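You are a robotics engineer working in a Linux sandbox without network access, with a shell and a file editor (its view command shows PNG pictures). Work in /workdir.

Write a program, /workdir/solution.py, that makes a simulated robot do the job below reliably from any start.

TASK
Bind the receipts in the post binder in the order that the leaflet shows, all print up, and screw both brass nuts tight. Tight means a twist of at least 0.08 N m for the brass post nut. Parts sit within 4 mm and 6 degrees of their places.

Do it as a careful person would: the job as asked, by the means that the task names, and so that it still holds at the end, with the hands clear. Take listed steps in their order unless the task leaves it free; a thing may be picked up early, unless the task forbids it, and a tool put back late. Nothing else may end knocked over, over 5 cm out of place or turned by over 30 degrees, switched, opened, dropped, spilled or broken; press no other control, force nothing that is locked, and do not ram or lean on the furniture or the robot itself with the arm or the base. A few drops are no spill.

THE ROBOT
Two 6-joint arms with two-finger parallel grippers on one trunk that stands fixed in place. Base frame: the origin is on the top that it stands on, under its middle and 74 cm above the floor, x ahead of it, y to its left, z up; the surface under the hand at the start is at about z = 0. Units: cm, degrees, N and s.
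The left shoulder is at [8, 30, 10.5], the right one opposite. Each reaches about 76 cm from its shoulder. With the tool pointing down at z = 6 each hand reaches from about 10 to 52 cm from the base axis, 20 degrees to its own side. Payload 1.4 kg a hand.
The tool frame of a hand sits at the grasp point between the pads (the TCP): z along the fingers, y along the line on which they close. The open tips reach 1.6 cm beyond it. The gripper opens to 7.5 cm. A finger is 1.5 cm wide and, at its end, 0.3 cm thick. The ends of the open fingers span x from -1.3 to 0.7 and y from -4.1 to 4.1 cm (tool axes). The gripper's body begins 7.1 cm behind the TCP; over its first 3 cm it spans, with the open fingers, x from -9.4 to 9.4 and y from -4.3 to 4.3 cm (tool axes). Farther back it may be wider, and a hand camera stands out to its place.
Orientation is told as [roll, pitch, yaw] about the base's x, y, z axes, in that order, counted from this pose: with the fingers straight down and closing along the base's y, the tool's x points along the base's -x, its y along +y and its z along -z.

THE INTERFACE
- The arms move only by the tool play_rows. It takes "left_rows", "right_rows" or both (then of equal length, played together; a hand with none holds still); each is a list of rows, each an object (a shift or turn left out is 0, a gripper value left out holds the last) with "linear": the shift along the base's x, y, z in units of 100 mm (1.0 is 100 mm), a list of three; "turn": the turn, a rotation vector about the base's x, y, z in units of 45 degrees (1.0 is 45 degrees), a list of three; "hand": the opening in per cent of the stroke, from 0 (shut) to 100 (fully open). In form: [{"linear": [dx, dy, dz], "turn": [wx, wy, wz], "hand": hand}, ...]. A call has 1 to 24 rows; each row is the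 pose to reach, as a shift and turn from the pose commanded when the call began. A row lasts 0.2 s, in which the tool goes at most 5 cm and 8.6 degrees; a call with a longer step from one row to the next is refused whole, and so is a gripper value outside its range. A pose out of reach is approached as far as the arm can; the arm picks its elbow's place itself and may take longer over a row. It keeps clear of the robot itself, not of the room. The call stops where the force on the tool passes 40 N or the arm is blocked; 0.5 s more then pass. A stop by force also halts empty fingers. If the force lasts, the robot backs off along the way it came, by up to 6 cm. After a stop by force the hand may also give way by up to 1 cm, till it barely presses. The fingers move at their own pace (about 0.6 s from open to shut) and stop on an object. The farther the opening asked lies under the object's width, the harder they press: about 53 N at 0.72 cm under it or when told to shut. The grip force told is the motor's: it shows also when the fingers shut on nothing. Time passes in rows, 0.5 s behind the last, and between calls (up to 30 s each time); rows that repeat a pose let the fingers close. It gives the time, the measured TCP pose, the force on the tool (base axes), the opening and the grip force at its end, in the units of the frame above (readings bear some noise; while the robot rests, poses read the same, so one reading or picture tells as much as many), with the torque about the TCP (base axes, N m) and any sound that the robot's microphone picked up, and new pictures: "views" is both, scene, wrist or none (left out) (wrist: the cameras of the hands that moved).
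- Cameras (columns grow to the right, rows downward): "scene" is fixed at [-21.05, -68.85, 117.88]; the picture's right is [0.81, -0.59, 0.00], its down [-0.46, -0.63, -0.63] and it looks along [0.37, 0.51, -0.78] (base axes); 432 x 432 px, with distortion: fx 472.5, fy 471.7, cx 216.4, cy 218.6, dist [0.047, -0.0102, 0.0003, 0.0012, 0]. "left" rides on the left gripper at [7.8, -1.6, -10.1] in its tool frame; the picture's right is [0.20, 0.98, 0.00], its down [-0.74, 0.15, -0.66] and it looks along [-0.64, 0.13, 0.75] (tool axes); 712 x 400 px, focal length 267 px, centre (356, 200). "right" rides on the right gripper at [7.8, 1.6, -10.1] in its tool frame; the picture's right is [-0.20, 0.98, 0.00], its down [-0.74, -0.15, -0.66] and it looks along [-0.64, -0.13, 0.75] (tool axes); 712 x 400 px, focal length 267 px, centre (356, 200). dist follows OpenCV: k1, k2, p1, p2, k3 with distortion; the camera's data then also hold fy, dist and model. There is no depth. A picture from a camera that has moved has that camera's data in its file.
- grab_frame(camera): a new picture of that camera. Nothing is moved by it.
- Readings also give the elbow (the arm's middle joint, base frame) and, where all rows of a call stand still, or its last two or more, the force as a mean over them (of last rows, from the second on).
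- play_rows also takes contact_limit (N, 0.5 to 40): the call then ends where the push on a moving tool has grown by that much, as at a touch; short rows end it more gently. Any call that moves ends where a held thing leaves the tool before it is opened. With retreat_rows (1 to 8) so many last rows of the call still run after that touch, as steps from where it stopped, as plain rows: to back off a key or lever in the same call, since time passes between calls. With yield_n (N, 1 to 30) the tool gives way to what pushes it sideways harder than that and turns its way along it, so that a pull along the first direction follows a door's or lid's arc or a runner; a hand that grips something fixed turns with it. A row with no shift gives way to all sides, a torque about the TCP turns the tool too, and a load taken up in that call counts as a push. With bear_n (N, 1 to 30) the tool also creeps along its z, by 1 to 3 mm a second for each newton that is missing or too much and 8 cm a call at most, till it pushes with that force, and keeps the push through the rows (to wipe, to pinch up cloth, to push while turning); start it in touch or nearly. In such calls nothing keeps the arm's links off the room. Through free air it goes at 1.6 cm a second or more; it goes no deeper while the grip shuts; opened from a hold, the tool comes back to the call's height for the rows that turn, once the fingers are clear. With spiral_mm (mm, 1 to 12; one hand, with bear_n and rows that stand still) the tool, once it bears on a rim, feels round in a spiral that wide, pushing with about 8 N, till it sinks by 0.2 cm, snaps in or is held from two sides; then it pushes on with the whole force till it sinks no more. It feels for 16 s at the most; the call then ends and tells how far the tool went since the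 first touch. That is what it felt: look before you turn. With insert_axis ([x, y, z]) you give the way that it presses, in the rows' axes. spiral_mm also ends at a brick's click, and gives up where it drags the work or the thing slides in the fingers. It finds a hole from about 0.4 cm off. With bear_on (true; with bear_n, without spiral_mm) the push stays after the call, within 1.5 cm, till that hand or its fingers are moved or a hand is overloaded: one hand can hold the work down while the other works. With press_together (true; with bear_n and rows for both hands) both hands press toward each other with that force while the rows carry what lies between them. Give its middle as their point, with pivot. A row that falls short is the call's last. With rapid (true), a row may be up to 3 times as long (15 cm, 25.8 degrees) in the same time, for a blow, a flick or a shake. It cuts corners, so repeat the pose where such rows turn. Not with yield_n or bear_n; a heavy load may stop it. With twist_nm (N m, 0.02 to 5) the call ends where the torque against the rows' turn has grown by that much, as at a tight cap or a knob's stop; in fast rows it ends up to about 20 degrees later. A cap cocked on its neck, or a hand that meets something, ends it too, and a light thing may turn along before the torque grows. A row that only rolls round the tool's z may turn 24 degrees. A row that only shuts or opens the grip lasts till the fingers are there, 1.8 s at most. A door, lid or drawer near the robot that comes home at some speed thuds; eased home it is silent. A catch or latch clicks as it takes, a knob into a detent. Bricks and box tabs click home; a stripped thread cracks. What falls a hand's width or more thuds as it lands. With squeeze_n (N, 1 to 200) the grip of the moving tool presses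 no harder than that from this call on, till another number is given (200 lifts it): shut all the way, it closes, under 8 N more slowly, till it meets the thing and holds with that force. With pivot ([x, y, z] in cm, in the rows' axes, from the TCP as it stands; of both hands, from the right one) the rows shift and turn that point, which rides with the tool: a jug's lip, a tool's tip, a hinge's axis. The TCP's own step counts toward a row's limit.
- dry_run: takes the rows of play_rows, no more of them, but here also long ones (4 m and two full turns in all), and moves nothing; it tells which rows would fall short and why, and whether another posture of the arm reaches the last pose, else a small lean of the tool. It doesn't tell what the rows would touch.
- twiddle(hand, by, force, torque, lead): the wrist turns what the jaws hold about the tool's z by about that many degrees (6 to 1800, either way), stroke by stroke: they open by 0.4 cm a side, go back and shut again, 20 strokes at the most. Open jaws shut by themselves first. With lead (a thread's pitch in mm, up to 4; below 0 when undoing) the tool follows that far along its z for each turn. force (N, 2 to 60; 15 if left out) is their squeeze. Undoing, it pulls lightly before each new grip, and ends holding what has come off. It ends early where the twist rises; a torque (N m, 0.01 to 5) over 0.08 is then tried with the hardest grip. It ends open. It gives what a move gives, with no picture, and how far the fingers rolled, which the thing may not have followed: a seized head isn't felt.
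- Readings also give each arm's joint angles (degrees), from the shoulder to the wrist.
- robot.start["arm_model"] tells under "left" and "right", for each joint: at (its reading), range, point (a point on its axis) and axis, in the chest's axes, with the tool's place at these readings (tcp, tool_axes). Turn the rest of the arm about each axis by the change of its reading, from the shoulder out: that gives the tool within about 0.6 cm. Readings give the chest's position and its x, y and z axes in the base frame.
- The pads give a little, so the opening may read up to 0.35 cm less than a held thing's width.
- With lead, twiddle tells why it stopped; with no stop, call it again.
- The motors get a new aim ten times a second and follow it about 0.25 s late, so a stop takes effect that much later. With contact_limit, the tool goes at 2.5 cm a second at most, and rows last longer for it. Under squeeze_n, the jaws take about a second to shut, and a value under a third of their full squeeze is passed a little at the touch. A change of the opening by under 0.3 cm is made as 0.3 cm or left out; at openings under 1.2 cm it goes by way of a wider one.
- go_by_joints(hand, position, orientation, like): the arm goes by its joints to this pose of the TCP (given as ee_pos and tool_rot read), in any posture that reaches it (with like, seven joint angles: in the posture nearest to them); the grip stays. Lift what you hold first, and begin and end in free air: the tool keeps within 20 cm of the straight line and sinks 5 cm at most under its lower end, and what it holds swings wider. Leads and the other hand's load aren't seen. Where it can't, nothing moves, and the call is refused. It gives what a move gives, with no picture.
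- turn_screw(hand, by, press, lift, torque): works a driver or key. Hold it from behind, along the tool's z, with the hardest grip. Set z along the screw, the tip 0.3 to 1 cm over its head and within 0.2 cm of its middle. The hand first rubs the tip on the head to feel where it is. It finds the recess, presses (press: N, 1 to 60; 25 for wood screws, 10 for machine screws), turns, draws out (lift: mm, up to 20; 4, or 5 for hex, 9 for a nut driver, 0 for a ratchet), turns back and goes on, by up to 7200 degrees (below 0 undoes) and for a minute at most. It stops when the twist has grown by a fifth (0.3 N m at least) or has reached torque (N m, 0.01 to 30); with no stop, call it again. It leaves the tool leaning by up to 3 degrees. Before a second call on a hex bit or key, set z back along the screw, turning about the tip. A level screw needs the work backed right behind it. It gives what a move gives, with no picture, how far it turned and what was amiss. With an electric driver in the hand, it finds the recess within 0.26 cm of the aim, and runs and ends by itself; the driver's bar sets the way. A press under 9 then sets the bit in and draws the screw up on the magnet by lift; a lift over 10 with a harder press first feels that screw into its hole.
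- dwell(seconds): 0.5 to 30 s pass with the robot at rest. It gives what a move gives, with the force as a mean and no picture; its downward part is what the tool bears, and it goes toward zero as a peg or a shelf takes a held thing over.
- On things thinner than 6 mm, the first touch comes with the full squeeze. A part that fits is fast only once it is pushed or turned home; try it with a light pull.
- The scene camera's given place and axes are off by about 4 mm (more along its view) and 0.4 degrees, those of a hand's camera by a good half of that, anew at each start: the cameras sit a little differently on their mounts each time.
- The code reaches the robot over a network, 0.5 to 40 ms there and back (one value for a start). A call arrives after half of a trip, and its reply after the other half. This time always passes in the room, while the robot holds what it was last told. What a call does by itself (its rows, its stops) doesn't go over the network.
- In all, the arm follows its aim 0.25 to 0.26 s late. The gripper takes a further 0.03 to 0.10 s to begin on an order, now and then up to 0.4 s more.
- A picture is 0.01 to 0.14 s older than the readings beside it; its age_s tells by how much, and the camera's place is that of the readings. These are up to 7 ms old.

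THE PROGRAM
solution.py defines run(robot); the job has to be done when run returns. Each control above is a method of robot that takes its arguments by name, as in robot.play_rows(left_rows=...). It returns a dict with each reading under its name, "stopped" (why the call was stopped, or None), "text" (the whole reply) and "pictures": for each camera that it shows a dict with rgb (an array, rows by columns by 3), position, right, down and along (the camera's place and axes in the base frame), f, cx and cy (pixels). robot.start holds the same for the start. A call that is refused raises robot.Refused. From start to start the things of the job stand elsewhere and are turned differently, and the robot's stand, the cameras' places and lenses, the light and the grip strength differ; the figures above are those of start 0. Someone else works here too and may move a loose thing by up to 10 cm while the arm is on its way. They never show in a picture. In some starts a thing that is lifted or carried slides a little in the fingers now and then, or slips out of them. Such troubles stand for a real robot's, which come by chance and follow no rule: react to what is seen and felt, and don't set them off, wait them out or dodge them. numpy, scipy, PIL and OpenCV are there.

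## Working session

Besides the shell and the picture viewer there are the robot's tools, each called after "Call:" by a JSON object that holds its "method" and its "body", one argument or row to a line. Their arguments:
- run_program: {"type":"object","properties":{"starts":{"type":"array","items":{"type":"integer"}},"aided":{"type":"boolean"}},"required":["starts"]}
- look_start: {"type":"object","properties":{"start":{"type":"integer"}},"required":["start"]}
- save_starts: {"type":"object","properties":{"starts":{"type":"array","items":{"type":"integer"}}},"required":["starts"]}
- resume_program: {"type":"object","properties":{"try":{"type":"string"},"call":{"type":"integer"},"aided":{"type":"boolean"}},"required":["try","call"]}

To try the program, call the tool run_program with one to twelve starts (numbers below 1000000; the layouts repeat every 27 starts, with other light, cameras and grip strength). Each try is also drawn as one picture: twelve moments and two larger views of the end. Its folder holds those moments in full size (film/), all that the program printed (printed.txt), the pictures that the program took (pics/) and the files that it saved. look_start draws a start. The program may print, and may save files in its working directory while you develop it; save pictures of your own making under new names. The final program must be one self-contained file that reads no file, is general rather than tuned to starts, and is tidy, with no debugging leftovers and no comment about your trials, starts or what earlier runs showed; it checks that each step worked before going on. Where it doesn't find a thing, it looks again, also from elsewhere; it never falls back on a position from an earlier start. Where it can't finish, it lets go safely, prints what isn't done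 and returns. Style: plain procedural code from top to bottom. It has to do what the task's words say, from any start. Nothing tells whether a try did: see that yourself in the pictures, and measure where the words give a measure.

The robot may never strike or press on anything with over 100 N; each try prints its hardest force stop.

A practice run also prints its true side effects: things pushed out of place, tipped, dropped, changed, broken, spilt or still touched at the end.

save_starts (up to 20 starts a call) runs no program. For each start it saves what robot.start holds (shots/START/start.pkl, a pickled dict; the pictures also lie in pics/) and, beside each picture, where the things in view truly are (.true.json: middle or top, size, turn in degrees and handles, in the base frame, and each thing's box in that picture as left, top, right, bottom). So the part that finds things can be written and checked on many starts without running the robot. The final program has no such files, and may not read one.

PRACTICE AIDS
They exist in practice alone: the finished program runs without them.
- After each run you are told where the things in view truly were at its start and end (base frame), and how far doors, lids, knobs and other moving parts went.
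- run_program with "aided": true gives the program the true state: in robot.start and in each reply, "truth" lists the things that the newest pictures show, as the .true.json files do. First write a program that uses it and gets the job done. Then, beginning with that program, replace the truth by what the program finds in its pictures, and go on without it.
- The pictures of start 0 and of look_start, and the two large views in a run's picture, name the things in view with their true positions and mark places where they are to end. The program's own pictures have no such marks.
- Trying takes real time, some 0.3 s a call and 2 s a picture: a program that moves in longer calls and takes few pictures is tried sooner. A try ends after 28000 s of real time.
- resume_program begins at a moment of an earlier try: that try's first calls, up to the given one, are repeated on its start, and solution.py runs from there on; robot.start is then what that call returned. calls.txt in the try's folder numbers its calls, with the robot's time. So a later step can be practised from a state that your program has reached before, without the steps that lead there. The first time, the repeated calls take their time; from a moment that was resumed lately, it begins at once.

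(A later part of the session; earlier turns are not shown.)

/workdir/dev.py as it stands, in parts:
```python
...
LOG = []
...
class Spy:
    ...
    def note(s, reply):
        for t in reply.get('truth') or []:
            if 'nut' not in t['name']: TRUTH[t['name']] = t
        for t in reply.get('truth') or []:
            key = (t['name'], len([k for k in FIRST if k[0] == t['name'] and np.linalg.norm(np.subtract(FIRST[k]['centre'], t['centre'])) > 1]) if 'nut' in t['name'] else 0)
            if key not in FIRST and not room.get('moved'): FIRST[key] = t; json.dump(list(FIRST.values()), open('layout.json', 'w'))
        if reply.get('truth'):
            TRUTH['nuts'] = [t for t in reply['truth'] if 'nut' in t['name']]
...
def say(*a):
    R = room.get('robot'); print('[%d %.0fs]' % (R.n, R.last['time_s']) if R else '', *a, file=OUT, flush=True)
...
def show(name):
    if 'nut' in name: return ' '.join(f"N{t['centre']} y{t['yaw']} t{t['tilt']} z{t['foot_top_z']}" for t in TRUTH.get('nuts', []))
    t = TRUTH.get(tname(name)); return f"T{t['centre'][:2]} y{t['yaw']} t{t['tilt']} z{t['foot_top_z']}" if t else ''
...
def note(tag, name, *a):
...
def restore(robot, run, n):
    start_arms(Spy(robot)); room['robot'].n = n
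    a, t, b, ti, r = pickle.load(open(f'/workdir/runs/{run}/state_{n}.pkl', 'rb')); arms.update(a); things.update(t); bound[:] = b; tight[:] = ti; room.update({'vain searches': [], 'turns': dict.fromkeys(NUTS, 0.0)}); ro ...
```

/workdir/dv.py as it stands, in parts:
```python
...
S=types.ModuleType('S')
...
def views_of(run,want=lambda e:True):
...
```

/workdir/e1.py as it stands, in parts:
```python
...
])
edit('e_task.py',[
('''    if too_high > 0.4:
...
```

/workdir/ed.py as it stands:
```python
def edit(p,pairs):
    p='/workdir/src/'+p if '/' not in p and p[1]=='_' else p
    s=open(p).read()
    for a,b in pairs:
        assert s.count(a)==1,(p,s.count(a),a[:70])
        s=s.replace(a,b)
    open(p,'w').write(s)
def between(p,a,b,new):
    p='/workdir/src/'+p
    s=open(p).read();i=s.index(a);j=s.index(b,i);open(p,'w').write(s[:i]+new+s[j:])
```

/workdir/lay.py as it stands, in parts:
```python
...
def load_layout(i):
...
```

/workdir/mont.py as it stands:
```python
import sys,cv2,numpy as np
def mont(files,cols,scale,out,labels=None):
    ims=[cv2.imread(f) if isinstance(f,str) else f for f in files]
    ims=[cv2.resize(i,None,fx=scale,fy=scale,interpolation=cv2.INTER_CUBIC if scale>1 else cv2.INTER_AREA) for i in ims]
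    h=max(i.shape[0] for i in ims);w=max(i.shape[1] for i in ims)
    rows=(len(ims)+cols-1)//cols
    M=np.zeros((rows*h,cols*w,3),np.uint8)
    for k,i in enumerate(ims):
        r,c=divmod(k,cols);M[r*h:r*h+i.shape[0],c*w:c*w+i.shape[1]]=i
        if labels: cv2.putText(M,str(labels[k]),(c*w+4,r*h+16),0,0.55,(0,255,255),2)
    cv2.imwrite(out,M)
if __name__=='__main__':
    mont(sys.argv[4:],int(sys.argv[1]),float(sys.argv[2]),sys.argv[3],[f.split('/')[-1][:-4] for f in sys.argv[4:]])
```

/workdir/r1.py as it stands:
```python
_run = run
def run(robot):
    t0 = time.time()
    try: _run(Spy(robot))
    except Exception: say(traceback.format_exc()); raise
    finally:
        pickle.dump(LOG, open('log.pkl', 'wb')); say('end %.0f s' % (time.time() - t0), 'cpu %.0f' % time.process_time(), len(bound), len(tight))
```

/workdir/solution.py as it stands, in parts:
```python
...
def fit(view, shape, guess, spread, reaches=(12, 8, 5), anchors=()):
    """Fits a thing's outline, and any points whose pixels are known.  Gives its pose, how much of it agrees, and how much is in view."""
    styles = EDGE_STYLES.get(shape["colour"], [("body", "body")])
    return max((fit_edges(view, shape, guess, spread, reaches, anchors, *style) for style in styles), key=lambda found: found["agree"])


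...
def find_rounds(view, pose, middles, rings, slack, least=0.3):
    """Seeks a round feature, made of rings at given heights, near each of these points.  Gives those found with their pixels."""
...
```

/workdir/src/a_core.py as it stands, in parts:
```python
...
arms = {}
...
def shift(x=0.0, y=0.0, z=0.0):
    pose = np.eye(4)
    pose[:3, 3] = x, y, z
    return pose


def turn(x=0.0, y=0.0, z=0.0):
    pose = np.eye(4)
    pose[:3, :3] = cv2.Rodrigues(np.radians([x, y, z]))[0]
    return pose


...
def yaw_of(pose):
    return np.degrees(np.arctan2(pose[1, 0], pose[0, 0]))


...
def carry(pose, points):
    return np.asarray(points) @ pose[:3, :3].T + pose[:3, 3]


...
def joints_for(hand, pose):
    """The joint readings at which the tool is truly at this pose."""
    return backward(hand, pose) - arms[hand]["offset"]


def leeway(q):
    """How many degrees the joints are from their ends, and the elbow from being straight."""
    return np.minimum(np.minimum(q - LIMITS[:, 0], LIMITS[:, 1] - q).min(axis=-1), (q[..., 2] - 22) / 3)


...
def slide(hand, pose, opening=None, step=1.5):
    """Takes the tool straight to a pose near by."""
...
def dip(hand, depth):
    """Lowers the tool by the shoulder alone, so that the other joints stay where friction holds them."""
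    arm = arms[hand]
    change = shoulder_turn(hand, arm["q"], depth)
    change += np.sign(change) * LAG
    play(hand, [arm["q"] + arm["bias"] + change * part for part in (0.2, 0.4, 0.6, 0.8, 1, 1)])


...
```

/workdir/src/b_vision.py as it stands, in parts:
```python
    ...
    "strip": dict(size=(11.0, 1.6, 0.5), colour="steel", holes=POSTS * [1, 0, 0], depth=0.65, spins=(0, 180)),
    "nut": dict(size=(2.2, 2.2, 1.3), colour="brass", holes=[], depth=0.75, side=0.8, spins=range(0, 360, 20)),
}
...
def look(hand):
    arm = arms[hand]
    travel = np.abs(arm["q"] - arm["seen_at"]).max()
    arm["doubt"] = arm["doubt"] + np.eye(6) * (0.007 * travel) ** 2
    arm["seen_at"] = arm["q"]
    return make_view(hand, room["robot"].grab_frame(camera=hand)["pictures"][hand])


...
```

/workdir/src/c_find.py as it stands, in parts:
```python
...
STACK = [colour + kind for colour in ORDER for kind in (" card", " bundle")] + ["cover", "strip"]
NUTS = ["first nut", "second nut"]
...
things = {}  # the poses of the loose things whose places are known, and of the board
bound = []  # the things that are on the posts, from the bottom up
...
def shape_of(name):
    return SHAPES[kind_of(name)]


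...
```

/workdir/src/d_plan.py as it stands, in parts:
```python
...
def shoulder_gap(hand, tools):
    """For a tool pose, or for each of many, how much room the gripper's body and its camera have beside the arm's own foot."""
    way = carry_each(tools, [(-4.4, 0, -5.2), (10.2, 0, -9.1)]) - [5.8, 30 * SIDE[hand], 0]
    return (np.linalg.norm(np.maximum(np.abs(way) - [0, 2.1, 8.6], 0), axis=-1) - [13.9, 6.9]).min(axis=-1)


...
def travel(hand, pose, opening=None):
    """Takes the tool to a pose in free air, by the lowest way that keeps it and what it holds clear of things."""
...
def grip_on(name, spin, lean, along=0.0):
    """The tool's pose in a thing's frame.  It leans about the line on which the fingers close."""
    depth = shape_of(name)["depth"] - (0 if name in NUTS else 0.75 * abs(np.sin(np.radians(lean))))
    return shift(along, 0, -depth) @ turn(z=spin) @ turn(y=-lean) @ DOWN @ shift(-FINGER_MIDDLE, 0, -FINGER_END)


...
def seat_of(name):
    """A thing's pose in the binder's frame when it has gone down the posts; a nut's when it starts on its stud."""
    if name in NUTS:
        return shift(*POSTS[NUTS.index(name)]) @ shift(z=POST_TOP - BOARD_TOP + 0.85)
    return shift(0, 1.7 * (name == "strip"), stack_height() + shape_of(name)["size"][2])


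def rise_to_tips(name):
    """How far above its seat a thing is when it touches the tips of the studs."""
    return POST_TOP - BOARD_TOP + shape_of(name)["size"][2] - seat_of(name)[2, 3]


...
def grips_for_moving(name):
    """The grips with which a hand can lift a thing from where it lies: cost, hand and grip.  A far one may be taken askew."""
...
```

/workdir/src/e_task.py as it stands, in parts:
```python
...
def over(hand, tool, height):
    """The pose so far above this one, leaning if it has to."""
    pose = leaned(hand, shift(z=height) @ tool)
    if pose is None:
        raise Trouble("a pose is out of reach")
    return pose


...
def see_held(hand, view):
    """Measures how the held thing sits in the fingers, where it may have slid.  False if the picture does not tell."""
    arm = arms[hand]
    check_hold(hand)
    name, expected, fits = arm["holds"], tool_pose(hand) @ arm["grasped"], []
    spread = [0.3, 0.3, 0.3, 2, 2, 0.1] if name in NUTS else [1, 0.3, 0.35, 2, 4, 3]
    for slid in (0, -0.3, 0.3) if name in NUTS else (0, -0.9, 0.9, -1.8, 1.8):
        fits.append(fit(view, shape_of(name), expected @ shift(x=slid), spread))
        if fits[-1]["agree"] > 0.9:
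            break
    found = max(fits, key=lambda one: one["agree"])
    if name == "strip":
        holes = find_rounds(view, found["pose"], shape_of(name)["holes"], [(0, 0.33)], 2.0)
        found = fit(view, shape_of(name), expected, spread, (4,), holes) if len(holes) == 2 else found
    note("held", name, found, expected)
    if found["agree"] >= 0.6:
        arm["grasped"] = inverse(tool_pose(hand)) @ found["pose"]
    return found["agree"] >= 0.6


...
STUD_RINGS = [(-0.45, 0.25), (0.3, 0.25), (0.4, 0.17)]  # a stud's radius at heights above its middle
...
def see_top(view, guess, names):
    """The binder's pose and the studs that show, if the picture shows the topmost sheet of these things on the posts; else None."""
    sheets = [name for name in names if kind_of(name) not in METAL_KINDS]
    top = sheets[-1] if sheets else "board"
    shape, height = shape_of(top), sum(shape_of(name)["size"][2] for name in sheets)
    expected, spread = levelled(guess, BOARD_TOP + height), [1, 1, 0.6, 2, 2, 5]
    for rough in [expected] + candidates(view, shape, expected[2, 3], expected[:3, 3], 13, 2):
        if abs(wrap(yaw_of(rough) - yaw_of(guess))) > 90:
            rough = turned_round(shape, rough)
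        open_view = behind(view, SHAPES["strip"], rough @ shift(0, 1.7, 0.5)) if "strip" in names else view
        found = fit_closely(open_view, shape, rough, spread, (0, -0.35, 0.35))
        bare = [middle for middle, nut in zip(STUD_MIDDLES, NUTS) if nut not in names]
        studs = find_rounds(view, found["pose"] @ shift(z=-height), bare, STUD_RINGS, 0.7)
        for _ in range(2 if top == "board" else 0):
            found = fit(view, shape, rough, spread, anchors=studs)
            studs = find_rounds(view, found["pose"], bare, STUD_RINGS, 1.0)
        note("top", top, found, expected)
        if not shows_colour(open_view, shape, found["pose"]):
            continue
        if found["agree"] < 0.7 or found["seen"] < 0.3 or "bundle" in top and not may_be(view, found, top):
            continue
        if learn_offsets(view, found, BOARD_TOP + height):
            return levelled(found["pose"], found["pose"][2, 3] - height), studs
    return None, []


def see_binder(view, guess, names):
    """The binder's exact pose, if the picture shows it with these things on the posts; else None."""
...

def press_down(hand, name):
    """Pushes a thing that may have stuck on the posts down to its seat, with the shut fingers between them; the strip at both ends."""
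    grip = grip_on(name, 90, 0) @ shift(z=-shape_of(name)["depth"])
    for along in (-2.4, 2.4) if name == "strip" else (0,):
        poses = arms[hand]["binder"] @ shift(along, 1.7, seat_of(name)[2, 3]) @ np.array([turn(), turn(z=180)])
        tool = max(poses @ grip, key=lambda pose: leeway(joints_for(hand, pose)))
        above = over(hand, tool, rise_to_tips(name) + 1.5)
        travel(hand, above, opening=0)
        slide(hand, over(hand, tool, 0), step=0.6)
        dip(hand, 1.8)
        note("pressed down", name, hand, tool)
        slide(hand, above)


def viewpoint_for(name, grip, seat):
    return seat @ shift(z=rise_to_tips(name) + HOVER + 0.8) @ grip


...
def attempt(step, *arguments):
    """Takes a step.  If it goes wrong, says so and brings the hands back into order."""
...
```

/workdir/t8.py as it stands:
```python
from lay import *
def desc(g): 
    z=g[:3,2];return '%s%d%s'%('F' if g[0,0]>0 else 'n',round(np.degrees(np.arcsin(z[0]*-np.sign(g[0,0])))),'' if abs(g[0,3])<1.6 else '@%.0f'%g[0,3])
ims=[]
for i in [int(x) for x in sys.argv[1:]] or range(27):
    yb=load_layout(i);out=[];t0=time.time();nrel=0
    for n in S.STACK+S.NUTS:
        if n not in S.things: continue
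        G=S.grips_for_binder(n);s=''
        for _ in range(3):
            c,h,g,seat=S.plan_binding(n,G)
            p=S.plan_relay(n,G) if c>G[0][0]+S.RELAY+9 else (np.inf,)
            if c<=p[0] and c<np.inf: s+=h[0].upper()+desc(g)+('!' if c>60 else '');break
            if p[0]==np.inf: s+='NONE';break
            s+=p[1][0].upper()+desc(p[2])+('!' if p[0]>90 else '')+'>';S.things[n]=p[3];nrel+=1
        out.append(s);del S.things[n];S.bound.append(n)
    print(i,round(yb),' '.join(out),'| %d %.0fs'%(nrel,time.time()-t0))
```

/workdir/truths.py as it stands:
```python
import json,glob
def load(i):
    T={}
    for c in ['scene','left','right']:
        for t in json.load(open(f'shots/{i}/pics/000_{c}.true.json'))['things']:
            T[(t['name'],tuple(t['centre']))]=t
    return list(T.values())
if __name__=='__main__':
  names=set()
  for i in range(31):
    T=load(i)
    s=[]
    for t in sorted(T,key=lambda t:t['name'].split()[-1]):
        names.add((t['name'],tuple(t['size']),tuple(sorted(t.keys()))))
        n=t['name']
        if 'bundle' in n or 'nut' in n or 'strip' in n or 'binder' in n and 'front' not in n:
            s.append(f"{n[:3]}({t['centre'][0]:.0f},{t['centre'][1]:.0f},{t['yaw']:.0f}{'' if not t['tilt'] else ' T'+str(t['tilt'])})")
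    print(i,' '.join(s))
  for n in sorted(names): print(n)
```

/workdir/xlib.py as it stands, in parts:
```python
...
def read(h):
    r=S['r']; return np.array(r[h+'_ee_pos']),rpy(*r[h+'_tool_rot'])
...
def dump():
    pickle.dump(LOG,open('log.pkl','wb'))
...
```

```bash
cd /workdir; sed -i 's/"nut": dict(size=(2.2, 2.2, 1.3), colour="brass", holes=\[\], depth=0.75, side=0.8/"nut": dict(size=(2.15, 2.15, 1.3), colour="brass", holes=[], depth=0.75, side=0.9/' src/b_vision.py; ls runs/031_start86 | grep state_3 | tr '\n' ' '; ./nt 031_start86 360 372 12 170; cat > r2.py <<'E'
def run(robot):
    restore(robot, '031_start86', 369)
    try:
        say(bound[-1], [h for h in arms if 'binder' in arms[h]])
        bound.pop()
        look('left'); say(show('strip'), show('board'))
        press_down('left', 'strip')
        v = look('left'); say(show('strip'), show('board'))
        say(see_binder(v, arms['left']['binder'], bound + ['strip']))
        bound.append('strip')
        for name in NUTS:
            for _ in range(4):
                if name not in bound:
                    note("checkpoint", name); attempt(bind, name)
            break
        look('left'); say(show('nut'), show('strip'))
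    except Exception: say(traceback.format_exc()); raise
    finally: pickle.dump(LOG, open('log.pkl', 'wb')); say('end')
E
./mk r2.py; (timeout 900 python3 t8.py > t8.out 2>&1 &)
```

```text
state_315.pkl state_338.pkl state_369.pkl state_385.pkl [362] dip [ 0.04 -0.08] exp [-0.04 -0.08] gap 0.68 sunk 1.02 F [-5.0, 1.5, -2.4] T [-0.13, -0.06, -0.02] w 1.52 g 50.2
[363] press strip 1.2 1.33
[364] press strip 2.5 1.45
[365] stud [0.25 0.25] 0.66
[365] stud [1. 0.] 0.62
[365] held strip ag 0.88 seen 0.63 d [-0.1 -0.03 0.38] [-0.07 -3.07 0.28] T[34.1, 28.0] y90.0 t6 z[7.3, 8.0] 
[365] stud [ 1.25 -2.25] 0.52
[365] stud [-0.25 1. ] 0.4
[366] lowered [-0.08 -0.04 0.03] F [6.3, -2.2, 1.7] T [-0.11, 0.14, -0.14] w 1.52 g 50.0
[369] stud [ 1. -0.5] 0.47
[369] stud [-1. -0.25] 0.33
[369] top cover ag 0.95 seen 0.49 d [-0.06 -0.16 -0.02] [-0.38 -0.64 -0.55] T[32.4, 28.0] y-90.0 t0 z[6.1, 6.6] T[32.4, 27.3] y-90.0 t0 z[0.0, 8.3]
```

Call:
{"method": "resume_program", "body": {
  "try": "031_start86",
  "call": 369,
  "aided": true
}}

```text
start 86: the program ran to its end; ended at 779 s after 48 calls; force stops 0; side effects: none; picture: runs/032_start86/film.png
truly, at the start (base frame, cm): green tab card middle [14.9, 61.0, 1.4], turned 23.0 degrees; green banded receipt bundle middle [48.3, -2.1, 0.5], turned -109.0 degrees; orange tab card middle [47.2, 51.8, 1.4], turned 0.0 degrees; orange banded receipt bundle middle [16.9, 11.4, 0.5], turned 12.0 degrees; blue tab card middle [21.6, 45.1, 1.4], turned 23.0 degrees; blue banded receipt bundle middle [33.4, -4.5, 0.5], turned -70.0 degrees; red tab card middle [47.2, 43.2, 1.4], turned 0.0 degrees; red banded receipt bundle middle [19.1, -10.2, 0.5], turned 140.0 degrees; yellow tab card middle [18.3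, 53.1, 1.4], turned 23.0 degrees; yellow banded receipt bundle middle [42.5, 12.3, 0.5], turned 9.0 degrees; binder front cover middle [46.5, 60.4, 1.6], turned 0.0 degrees; steel clamp strip middle [40.6, 31.4, 1.6], turned -89.0 degrees; brass post nut middle [61.0, 2.0, 0.7], turned 165.0 degrees; brass post nut middle [51.4, -14.3, 0.7], turned -101.0 degrees; bar rest middle [40.6, 31.4, 0.7], turned -89.0 degrees; binder back board middle [32.5, 27.4, 4.1], turned -90.0 degrees
truly, at the end (base frame, cm): green banded receipt bundle middle [32.4, 27.9, 1.3], turned -91.0 degrees; orange tab card middle [32.5, 27.2, 1.9], turned -91.0 degrees; orange banded receipt bundle middle [32.5, 27.9, 2.4], turned -91.0 degrees; blue tab card middle [32.4, 27.2, 3.0], turned -91.0 degrees; blue banded receipt bundle middle [32.4, 27.9, 3.5], turned -90.0 degrees; red tab card middle [32.5, 27.2, 4.0], turned -90.0 degrees; red banded receipt bundle middle [32.5, 28.0, 4.6], turned -90.0 degrees; yellow tab card middle [32.4, 27.2, 5.1], turned -91.0 degrees; yellow banded receipt bundle middle [32.4, 28.0, 5.7], turned -91.0 degrees; binder front cover middle [32.4, 28.0, 6.4], turned -90.0 degrees; steel clamp strip middle [34.1, 27.9, 6.9], turned 90.0 degrees; brass post nut middle [61.0, 2.0, 0.7], turned 165.0 degrees; brass post nut middle [34.2, 31.9, 8.5], turned -102.0 degrees; binder back board middle [32.4, 27.4, 4.1], turned -90.0 degrees; black gear middle [25.5, -33.0, 1.0], turned -90.0 degrees; bar rest middle [40.7, 31.4, 0.7], turned -89.0 degrees
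```

```bash
cd /workdir; ./nt 032 0 999 60 200 | sed 's/N\[61.0[^N]*//'; cat t8.out | cut -c1-170
```

```text
[369] strip ['left']
[370] T[34.1, 28.0] y90.0 t0 z[7.4, 7.9] T[32.4, 27.3] y-90.0 t0 z[0.0, 8.3]
[373] pressed down [-0.11 -0.15 0.46] F [-5.5, -0.7, 10.2] T [-0.07, -0.04, 0.05] w 0.0 g 37.8
[377] pressed down [-0.19 -0.1 0.47] F [-4.7, 1.1, 10.5] T [0.02, -0.04, -0.01] w 0.0 g 37.5
[379] T[34.1, 28.0] y90.0 t0 z[7.4, 7.9] T[32.4, 27.3] y-90.0 t0 z[0.0, 8.3]
[379] stud [ 0.25 -0.75] 0.42
[379] stud [-1.75 1.5 ] 0.5
[379] top cover ag 0.99 seen 0.67 d [-0.04 0.02 0.05] [ 0.59 -0.17 1.22] T[32.4, 28.0] y-90.0 t0 z[6.1, 6.6] T[32.4, 27.3] y-90.0 t0 z[0.0, 8.3]
[379] studs [ 0.31 -0.8 -1.73 1.53] [ 0.11 -0.02 0.09 1.13]
[379] top strip ag 0.90 seen 0.98 d [-0.07 0.04 0.67] [-0.28 -0.3 -0.84] T[34.1, 28.0] y90.0 t0 z[7.4, 7.9] T[32.4, 27.3] y-90.0 t0 z[0.0, 8.3]
[379] [[-0.01 1. -0. 31.09]
 [-0. 0. 1. 0.79]
 [ 0. 0. 0. 1. ]]
[382] == relay first nut right straight lean 0 along -0 [26. -0.42 1.3 ] [ 0. 0. 60.] from [ 51.63 -14.17 1.3 ] [ 0. 0. -0.] 0
[385] close first nut [-1.05 0.14 0. ] [0. 0. 0.] N[51.4, -14.3, 0.7] y-101.0 t0 z[0.0, 1.3]
[387] gripped [-0.17 0.08 -0.13] F [-1.8, -1.6, 2.5] T [0.09, 0.12, 0.1] w 2.07 g 49.8
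[389] held first nut ag 1.00 seen 0.49 d [0.16 0.09 0.05] [-0. 0.49 0. ] N[51.5, -14.1, 5.2] y-101.0 t0 z[4.5, 5.8] 
[393] == plan first nut left straight lean 0 along -0 [-4. 1.7 8.45] [ -0. 0. 100.] from [26. -0.42 1.3 ] [ 0. 0. 60.]
[397] stud [0.5 2.25] 0.3
[397] stud [-3.25 1.75] 0.35
[397] top cover ag 1.00 seen 0.59 d [-0.05 -0.07 -0.15] [0.24 0.46 1.23] T[32.4, 28.0] y-90.0 t0 z[6.1, 6.6] T[32.4, 27.3] y-90.0 t0 z[0.0, 8.3]
[397] studs [ 0.45 2.35 -3.27 1.58] [ 0.02 -0.01 0.28 0. ]
[397] top strip ag 0.83 seen 1.00 d [ 0.03 -0.06 0.67] [-0.58 -0.59 0.09] T[34.1, 28.0] y90.0 t0 z[7.4, 7.9] T[32.4, 27.3] y-90.0 t0 z[0.0, 8.3]
[400] close first nut [-0.75 -0.02 0. ] [ 0. 0. -0.] N[27.1, -0.6, 0.7] y-162.0 t0 z[0.0, 1.3]
[403] gripped [-0.1 0.08 0.07] F [0.1, 2.0, 3.5] T [-0.06, 0.05, -0.07] w 2.02 g 49.9
[405] held first nut ag 1.00 seen 0.49 d [-0.03 -0.01 0.3 ] [-0.08 -0.33 -0. ] N[27.1, -0.6, 4.5] y-162.0 t1 z[3.8, 5.1] 
[407] held first nut ag 0.91 seen 0.49 d [-0.06 -0.01 0.08] [-0.16 0.21 0. ] N[34.2, 31.9, 11.4] y-94.0 t0 z[10.7, 12.0] 
[409] dip [0.02 0.19] exp [-0.01 -0.08] gap 0.60 sunk 0.37 F [-5.5, -1.1, 4.5] T [-0.02, -0.08, 0.05] w 2.02 g 49.4
[413] dip [ 0.04 -0.1 ] exp [-0.01 -0.08] gap 0.61 sunk 0.49 F [-7.3, 0.1, 2.8] T [0.03, -0.14, 0.01] w 1.96 g 49.8
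[413] lowered [-0.08 -0.12 -0.3 ] F [-7.3, 0.1, 2.8] T [0.03, -0.14, 0.01] w 1.96 g 49.8
[416] stud [ 2.25 -1.25] 0.59
[416] top cover ag 1.00 seen 0.59 d [-0.07 -0.05 0.11] [0.22 0.23 0.02] T[32.4, 28.0] y-90.0 t0 z[6.1, 6.6] T[32.4, 27.4] y-90.0 t0 z[0.0, 8.3]
[416] studs [ 2.24 -1.37] [-0.09 -0.1 -0.02 -0. ]
[416] top strip ag 0.54 seen 1.00 d [-0.04 0. 0.76] [-0.17 0.13 0.34] T[34.1, 27.9] y90.0 t0 z[6.6, 7.1] T[32.4, 27.4] y-90.0 t0 z[0.0, 8.3]
[416] top first nut ag 0.94 seen 1.00 d [0.15 0.16 8.56] [-0.25 -0.17 -0. ] N[34.2, 31.9, 8.5] y-102.0 t0 z[7.8, 9.1] T[32.4, 27.4] y-90.0 t0 z[0.0, 8.3]
[417] N[34.2, 31.9, 8.5] y-102.0 t0 z[7.8, 9.1] T[34.1, 27.9] y90.0 t0 z[6.6, 7.1]
[417] end
0 2 Ln0 Rn0>RF8 Ln8 Rn-20>RF8 Ln0 NONE Ln8 Ln8 Ln0 Rn0>Ln8 Ln8 Rn16 Rn16 Rn0 | 3 5s
1 -3 Ln-10>RF8 RF8 Ln8 Rn0>RF8 Ln8 RF-10>RF8 Ln8 Ln8 Ln0@2>RF8 RF8 Ln8 Rn8 Rn16 Rn16 | 4 4s
2 -13 Ln0>RF0 Rn-10 Ln24 RF0 Ln24 Rn8>RF0 Ln24 RF-10 Ln24 RF0 Ln24 Rn0 Rn0 Rn0 | 2 9s
3 7 Ln0 Rn0>Ln0 Ln0 Ln0 Ln-10@3>Ln0 RF16 Ln0 RF16 Ln-10@3>Ln0 Rn8>Ln0 Ln0 Ln0 Rn24 Rn-10 | 4 6s
4 -13 Ln0>RF0 RF0 Ln24 Rn-10 RF0 RF0 Ln24 RF0 RF0 RF0 Ln24 Rn0 Rn0 Rn0 | 1 4s
5 27 Ln0 RF24>LF0 Ln8 Ln0 Ln0 Ln0 Ln0 LF0 Ln0 Ln0 Ln16 Ln0 Ln38>Ln0 Rn16>Ln0 | 3 4s
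6 17 Ln0 Rn0>Ln8 Ln0 RF32@4>Ln0 Ln0 Rn-10>Ln0 Ln0 LF0 Ln0 LF8 Ln8 Ln0 Rn32>Ln0 Ln0 | 4 5s
7 17 Ln0 Ln8 Ln0 LF0 Ln-20 RF0>Ln0 Ln0 Ln0 Ln0 Ln0@-3>Ln0 Ln8 Ln0 Ln0 Ln-10 | 2 3s
8 -13 Ln0>RF0 Rn-10 Ln24 RF0 RF-10 RF0 Ln24 RF-10 RF-10 Rn-10 Ln24 Rn0 Rn0 | 1 4s
9 7 Ln0 RF16 Ln0 Ln0 Ln-20>Ln0 Rn16>Ln0 Ln0 Rn0>Ln0 Ln-10@3>Ln0 Rn0>Ln0 Ln0 Ln16 Ln0 Rn16 | 5 5s
10 7 Ln0 Rn0>Ln0 Ln0 Ln0 Ln0 RF16 Ln0 RF0@-2>Ln0 Ln-10>Ln0 Rn8>Ln0 Ln0 Ln8 Ln0 Rn24 | 4 6s
11 37 Ln0 LF0 Ln32>Ln0 Ln0 Ln0 Rn41!>LF0 Ln8 Ln-20 Ln0 Ln0 Ln37@-6>Ln0 Ln0 Ln0 Ln0 | 3 4s
12 -3 Ln-10@3>Ln8 RF8 Ln8 RF8 Ln8 RF0 Ln8 RF8 Ln-10>RF8 Rn0>RF8 Ln8 Ln16 Rn8 Rn0 | 3 3s
13 7 Ln-20>Ln0 Rn16@-3>Ln0 Ln0 Ln0 Ln0 Rn0>Ln0 Ln0 Ln0 Ln-10>Ln0 Ln24 Ln0 Ln0 Ln-10 Rn16 | 4 6s
14 -23 Rn0 RF0 Rn16 Rn0 Rn0 Rn0 Rn8 Rn8@4>Rn0 Rn0 Rn32@-6>Rn0 Ln24>RF0 Rn0 Rn0 Rn0 | 3 5s
15 -3 Ln-10>Ln8 RF8 Ln8 Rn0>RF8 Ln8 RF8 Ln8 RF8 Ln-10>RF8 Rn0>RF8 Ln8 Rn8 Rn16 Rn24 | 4 5s
16 -3 Ln8 RF8 Ln8 Rn-10>RF8 RF8 RF8 Ln8 RF8 Ln0@2>RF8 Rn16>RF8 Ln8 Rn8 Rn8 Rn0 | 3 3s
17 37 Ln0 LF-20 Ln16 LF0 Ln0 LF0 Ln8 Ln-20@3>Ln0 Ln0 LF0 Ln32@-4>Ln0 Ln0 Ln0 Rn32>Ln0 | 3 5s
18 7 Ln0 Rn0>Ln0 Ln0 Rn0>Ln0 Ln-20>Ln0 RF16 Ln0 Ln0 Ln-20>Ln0 Ln24 Ln0 Ln0 Ln0 Rn-10 | 4 4s
19 -3 Ln8 Rn0>RF8 Ln8 Rn0>RF8 Rn0>RF8 Ln8 RF0 Ln-10>RF8 RF8 Ln8 Rn16 Rn8 Rn16 | 4 4s
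20 -3 Ln8 RF0 Ln8 Rn0>RF8 Ln8 RF-20>RF8 Ln8 LF0>RF8 Ln8 Rn0>RF8 Ln8 Rn8 Rn8 Rn0 | 4 4s
21 -23 Rn0 Rn0 Rn16 RF-10 Rn0 RF0 Rn8 RF-20@-3>RF0 Rn0 RF0 Ln8>RF0 Rn0 Rn24 Rn0 | 2 4s
22 7 Ln0 RF16 Ln0 Rn0>Ln0 Ln-20>Ln0 RF16 Ln0 Ln0 Ln-10>Ln0 RF16 Ln8 Ln8 Rn24 Rn16 | 3 4s
23 -23 Rn0 RF32>RF0 Ln16>RF0 Rn0 Rn0 Rn0 Rn8 Rn-20@3>Rn0 Rn0 Rn0 Ln8>RF0 Rn0 Rn0 Rn0 | 4 4s
24 7 Ln-20>Ln0 RF16 Ln0 Rn0>Ln8 Ln-20>Ln0 RF16 Ln0 Rn0>Ln0 Ln-10@5>Ln0 RF16 Ln0 Ln16 Rn0>Ln0 Rn-10 | 6 9s
25 12 Ln0 Rn0>Ln0 Ln0 Rn-10>Ln0 Ln-20@3>Ln0 Rn24>Ln0 Ln0 Ln0 Ln-10@5>Ln0 RF0>Ln0 Ln8 Ln0 Ln-10 Ln0 | 6 8s
26 7 Ln0 RF16 Ln0 Ln8 Ln0 RF-20>Ln0 Ln0 Rn0>Ln0 Ln0 RF16 Ln8 Ln0 Rn0>Ln0 Ln-10 | 3 4s
```

```bash
cd /workdir; cat > t67.py <<'E'
from lay import *
load_layout(17)
for n in S.STACK[:7]: del S.things[n];S.bound.append(n)
n='red bundle';print(S.things[n][:3,3],S.yaw_of(S.things[n]),S.things['board'][:3,3])
for c,h,g in sorted(S.grips_for_moving(n),key=lambda c:c[0]):
    T=S.things[n]@g;P=S.carry(T,S.PALM);posts=S.carry(S.things['board'],S.POSTS)
    d=np.linalg.norm(P[:,None,:2]-posts[:,:2],axis=2).min(1);i=d.argmin()
    print('%.0f'%c,h,T[:3,3],T[:3,2],'nearest',P[i],'%.1f'%d[i],'gap',S.shoulder_gap(h,T).round(1))
E
python3 t67.py; python3 - <<'E'
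import pickle,numpy as np
np.set_printoptions(precision=1,suppress=True)
for e in pickle.load(open('/workdir/runs/031_start71/log.pkl','rb')):
    if e['n'] in (283,286,297,316,327,333): print(e['n'],e['offset'],e['things']['board'][:3,3],e['truth']['binder back board']['centre'],e['truth']['binder back board']['yaw'])
E
```

```text
[18.8 30.   0.9] -8.0 [32.5 38.1  0.7]
22 left [21.71 29.52  2.03] [-0.32  0.12 -0.94] nearest [33.77 29.7   5.49] 4.4 gap 4.3
22 left [23.64 29.3   1.94] [-0.16  0.06 -0.98] nearest [31.82 30.9   7.89] 4.0 gap 3.8
26 left [23.9  29.21  2.03] [-0.32  0.12 -0.94] nearest [32.95 30.49  6.65] 3.8 gap 6.3
283 [ 0.   0.1  0.1  0.3 -3.1  1.1] [32.2 37.5  0.8] [32.4, 37.4, 4.1] -90.0
286 [ 0.   0.1  0.   0.3 -2.9  1.5] [32.2 37.5  0.8] [32.4, 37.4, 4.1] -90.0
297 [ 0.  -0.3  0.3  0.2 -2.9  1.4] [32.2 37.5  0.8] [32.5, 37.5, 4.1] -89.0
316 [ 0.  -0.3  0.3  0.2 -2.8  1.4] [32.2 37.5  0.8] [32.5, 37.6, 4.1] -89.0
327 [ 0.  -0.4  0.4  0.1 -2.8  1.6] [32.2 37.5  0.8] [32.5, 37.6, 4.1] -89.0
333 [ 0.  -0.4  0.4  0.1 -2.8  1.5] [32.2 37.5  0.8] [32.5, 37.6, 4.1] -89.0
```

```bash
cd /workdir; cat > e3.py <<'E'
from ed import *
between('e_task.py','def press_down','def viewpoint_for','''def press_down(hand, name):
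    """Pushes a thing that may have stuck on the posts down to its seat, with the shut fingers between them."""
    grip = grip_on(name, 90, 0) @ shift(z=-shape_of(name)["depth"])
    poses = arms[hand]["binder"] @ shift(0, 1.7, seat_of(name)[2, 3]) @ np.array([turn(), turn(z=180)])
    tool = max(poses @ grip, key=lambda pose: leeway(joints_for(hand, pose)))
    above = over(hand, tool, rise_to_tips(name) + 1.5)
    travel(hand, above, opening=0)
    slide(hand, over(hand, tool, 0), step=0.6)
    dip(hand, 2.3)
    note("pressed down", name, hand, tool)
    slide(hand, above)


''')
edit('e_task.py',[('''        if name == "strip":
            press_down(hand, name)
''','')])
E
python3 e3.py; cat > t68.py <<'E'
from dv import *
sc=[]
def note(tag,name,*a):
    if tag=='stud': sc.append(round(float(a[1]),2))
    if tag=='top': sc.append('ag%.2f'%a[0]['agree'])
    if tag=='studs': sc.append(np.round(a[0],1).tolist())
S.note=note
for run in sorted(glob.glob('runs/0[23][19]_start*')):
    run=run[5:]
    if run[:3] not in('029','031'): continue
    k=0
    for v in views_of(run,lambda e:e['tag']=='measure_binder' and not e['bound'] and 'green card' in e['things']):
        e=v['log'];h=e['hand'];sc.clear();k+=1
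        if k>2: break
        g=e['binder'] if e['binder'] is not None else e['things']['board']
        b=S.see_binder(v,g,[])
        print(run[:3],run[-2:],e['n'],h[0],None if b is None else (b[:3,3].round(2),round(S.yaw_of(b),1)),sc[:8])
E
python3 t68.py | sed 's/array//' | cut -c1-170
```

```text
029 54 26 l (([31.91,  3.25,  0.68]), np.float64(-88.2)) [0.57, 0.65, 0.58, 0.66, 0.58, 0.66, 'ag0.90', [-0.4, -0.0, -0.3, 0.0]]
029 59 45 l (([31.63, 27.62,  0.77]), np.float64(-90.9)) [0.45, 0.45, 0.52, 0.5, 0.53, 0.5, 'ag0.95', [-1.0, -0.9, -0.6, 1.6]]
029 61 69 l (([32.61, 17.63,  0.76]), np.float64(-88.9)) [0.51, 0.75, 0.64, 0.78, 0.64, 0.78, 'ag0.85', [-0.1, -0.2, -0.3, 0.5]]
031 55 51 r (([31.22, -2.69,  0.84]), np.float64(-95.8)) [0.47, 0.36, 0.51, 0.55, 0.53, 0.55, 'ag0.87', [-1.2, 1.5, -0.4, -1.0]]
031 55 64 r (([31.54, -2.6 ,  0.76]), np.float64(-93.4)) [0.53, 0.6, 0.57, 0.61, 0.57, 0.61, 'ag0.86', [-0.9, -0.3, -1.2, 0.5]]
031 56 74 l None [0.17, 0.07, 0.19, 0.03, 0.19, 0.03, 'ag0.38', 0.18]
031 56 79 l None [0.02, 0.01, 0.03, 0.01, 0.03, 0.01, 'ag0.44', 0.08]
031 57 55 l (([32.22,  7.87,  0.68]), np.float64(-90.8)) [0.54, 0.56, 0.55, 0.6, 0.55, 0.6, 'ag0.82', [-0.7, -0.4, -1.5, -0.3]]
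031 60 58 l None [0.12, 0.3, 0.25, 0.31, 0.25, 0.31, 'ag0.94']
031 60 63 l (([32.56, 17.38,  0.8 ]), np.float64(-93.4)) [0.12, 0.29, 0.3, 0.3, 0.49, 0.36, 'ag0.83', [-0.5, 0.1, -0.9, 2.6]]
031 63 50 l (([31.14,  7.77,  0.88]), np.float64(-94.3)) [0.54, 0.47, 0.6, 0.59, 0.6, 0.59, 'ag0.98', [-0.6, 0.6, -1.0, 2.0]]
031 71 47 l (([31.76, 37.24,  0.8 ]), np.float64(-88.6)) [0.09, 0.04, 0.13, 0.04, 0.13, 0.04, 'ag0.11', 0.18]
031 71 92 l (([31.73, 37.1 ,  0.83]), np.float64(-88.3)) [0.52, 0.51, 0.52, 0.49, 0.52, 0.49, 'ag0.97', [0.1, -2.1, 0.2, 1.5]]
031 77 51 r (([ 32.95, -21.91,   0.81]), np.float64(-89.7)) [0.57, 0.64, 0.68, 0.73, 0.68, 0.72, 'ag0.80', [-0.2, -0.5, 0.6, 0.9]]
031 78 61 l (([30.82,  7.95,  0.82]), np.float64(-90.5)) [0.28, 0.54, 0.39, 0.61, 0.39, 0.61, 'ag0.96', [-2.1, 0.3, -0.7, 1.6]]
031 81 33 l (([31.67,  3.9 ,  0.89]), np.float64(-87.0)) [0.52, 0.41, 0.6, 0.45, 0.6, 0.46, 'ag0.96', [-0.8, 0.4, -0.6, 2.3]]
031 81 55 l (([31.77,  3.77,  0.8 ]), np.float64(-87.4)) [0.42, 0.53, 0.45, 0.57, 0.46, 0.57, 'ag0.95', [0.2, 0.2, -0.1, 1.8]]
031 86 55 l (([31.26, 27.78,  0.79]), np.float64(-89.8)) [0.16, 0.02, 0.24, 0.04, 0.24, 0.04, 'ag0.28', 0.37]
```

```bash
cd /workdir; cat > e4.py <<'E'
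from ed import *
edit('e_task.py',[('''        studs = find_rounds(view, found["pose"] @ shift(z=-height), bare, STUD_RINGS, 0.7)
        for _ in range(2 if top == "board" else 0):
            found = fit(view, shape, rough, spread, anchors=studs)
            studs = find_rounds(view, found["pose"], bare, STUD_RINGS, 1.0)
''','''        studs = find_rounds(view, found["pose"] @ shift(z=-height), bare, STUD_RINGS, 0.7 if sheets else 1.3)
        for _ in range(0 if sheets else 2):
            found = fit(view, shape, rough, spread, anchors=studs)
            studs = find_rounds(view, found["pose"], bare, STUD_RINGS, 1.0)
''')])
E
python3 e4.py; python3 t68.py | sed 's/array//; s/np.float64//' | cut -c1-150 | grep " 60 \| 78 \| 71 \| 55 "
cat > mkfinal <<'E'
#!/usr/bin/env python3
import glob,re,py_compile
text=''.join(open(f).read() for f in sorted(glob.glob('/workdir/src/[a-e]_*.py')))
text=''.join(l for l in text.splitlines(True) if not re.match(r'\s*note\(',l))
assert 'note(' not in text.replace('Notes','')
open('/workdir/solution.py','w').write(text)
py_compile.compile('/workdir/solution.py',doraise=True)
print(len(text.splitlines()),'lines')
E
chmod +x mkfinal; ./mkfinal; python3 -m pyflakes solution.py 2>&1 | head
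```

```text
031 55 51 r (([31.22, -2.68,  0.84]), (-95.8)) [0.5, 0.51, 0.52, 0.55, 0.52, 0.55, 'ag0.87', [-1.2, 1.5, -0.4, -1.0]]
031 55 64 r (([31.54, -2.59,  0.75]), (-93.3)) [0.53, 0.6, 0.57, 0.61, 0.57, 0.61, 'ag0.85', [-0.9, -0.3, -1.2, 0.5]]
031 57 55 l (([32.22,  7.87,  0.68]), (-90.8)) [0.55, 0.59, 0.55, 0.6, 0.55, 0.6, 'ag0.82', [-0.7, -0.4, -1.5, -0.3]]
031 60 58 l (([32.46, 17.38,  0.8 ]), (-92.0)) [0.32, 0.32, 0.42, 0.37, 0.43, 0.38, 'ag0.81', [-1.3, 0.0, -0.6, 1.7]]
031 60 63 l (([32.59, 17.33,  0.81]), (-93.2)) [0.37, 0.32, 0.52, 0.37, 0.5, 0.37, 'ag0.82', [-0.8, -0.7, -0.9, 2.1]]
031 71 47 l (([31.75, 37.24,  0.81]), (-88.6)) [0.15, 0.05, 0.13, 0.04, 0.13, 0.04, 'ag0.11', 0.44]
031 71 92 l (([31.73, 37.1 ,  0.83]), (-88.3)) [0.52, 0.53, 0.52, 0.49, 0.52, 0.49, 'ag0.97', [0.1, -2.1, 0.2, 1.5]]
031 78 61 l (([30.82,  7.95,  0.82]), (-90.5)) [0.34, 0.6, 0.39, 0.61, 0.39, 0.61, 'ag0.95', [-2.1, 0.3, -0.7, 1.6]]
031 81 55 l (([31.77,  3.77,  0.8 ]), (-87.4)) [0.44, 0.56, 0.45, 0.57, 0.45, 0.57, 'ag0.95', [0.2, 0.2, -0.1, 1.8]]
031 86 55 l (([31.25, 27.8 ,  0.8 ]), (-89.8)) [0.23, 0.02, 0.24, 0.04, 0.24, 0.04, 'ag0.28', 0.4]
1738 lines
python3.13: No module named pyflakes
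```

```bash
cd /workdir; ./mk r1.py
```

```text
(no output)
```

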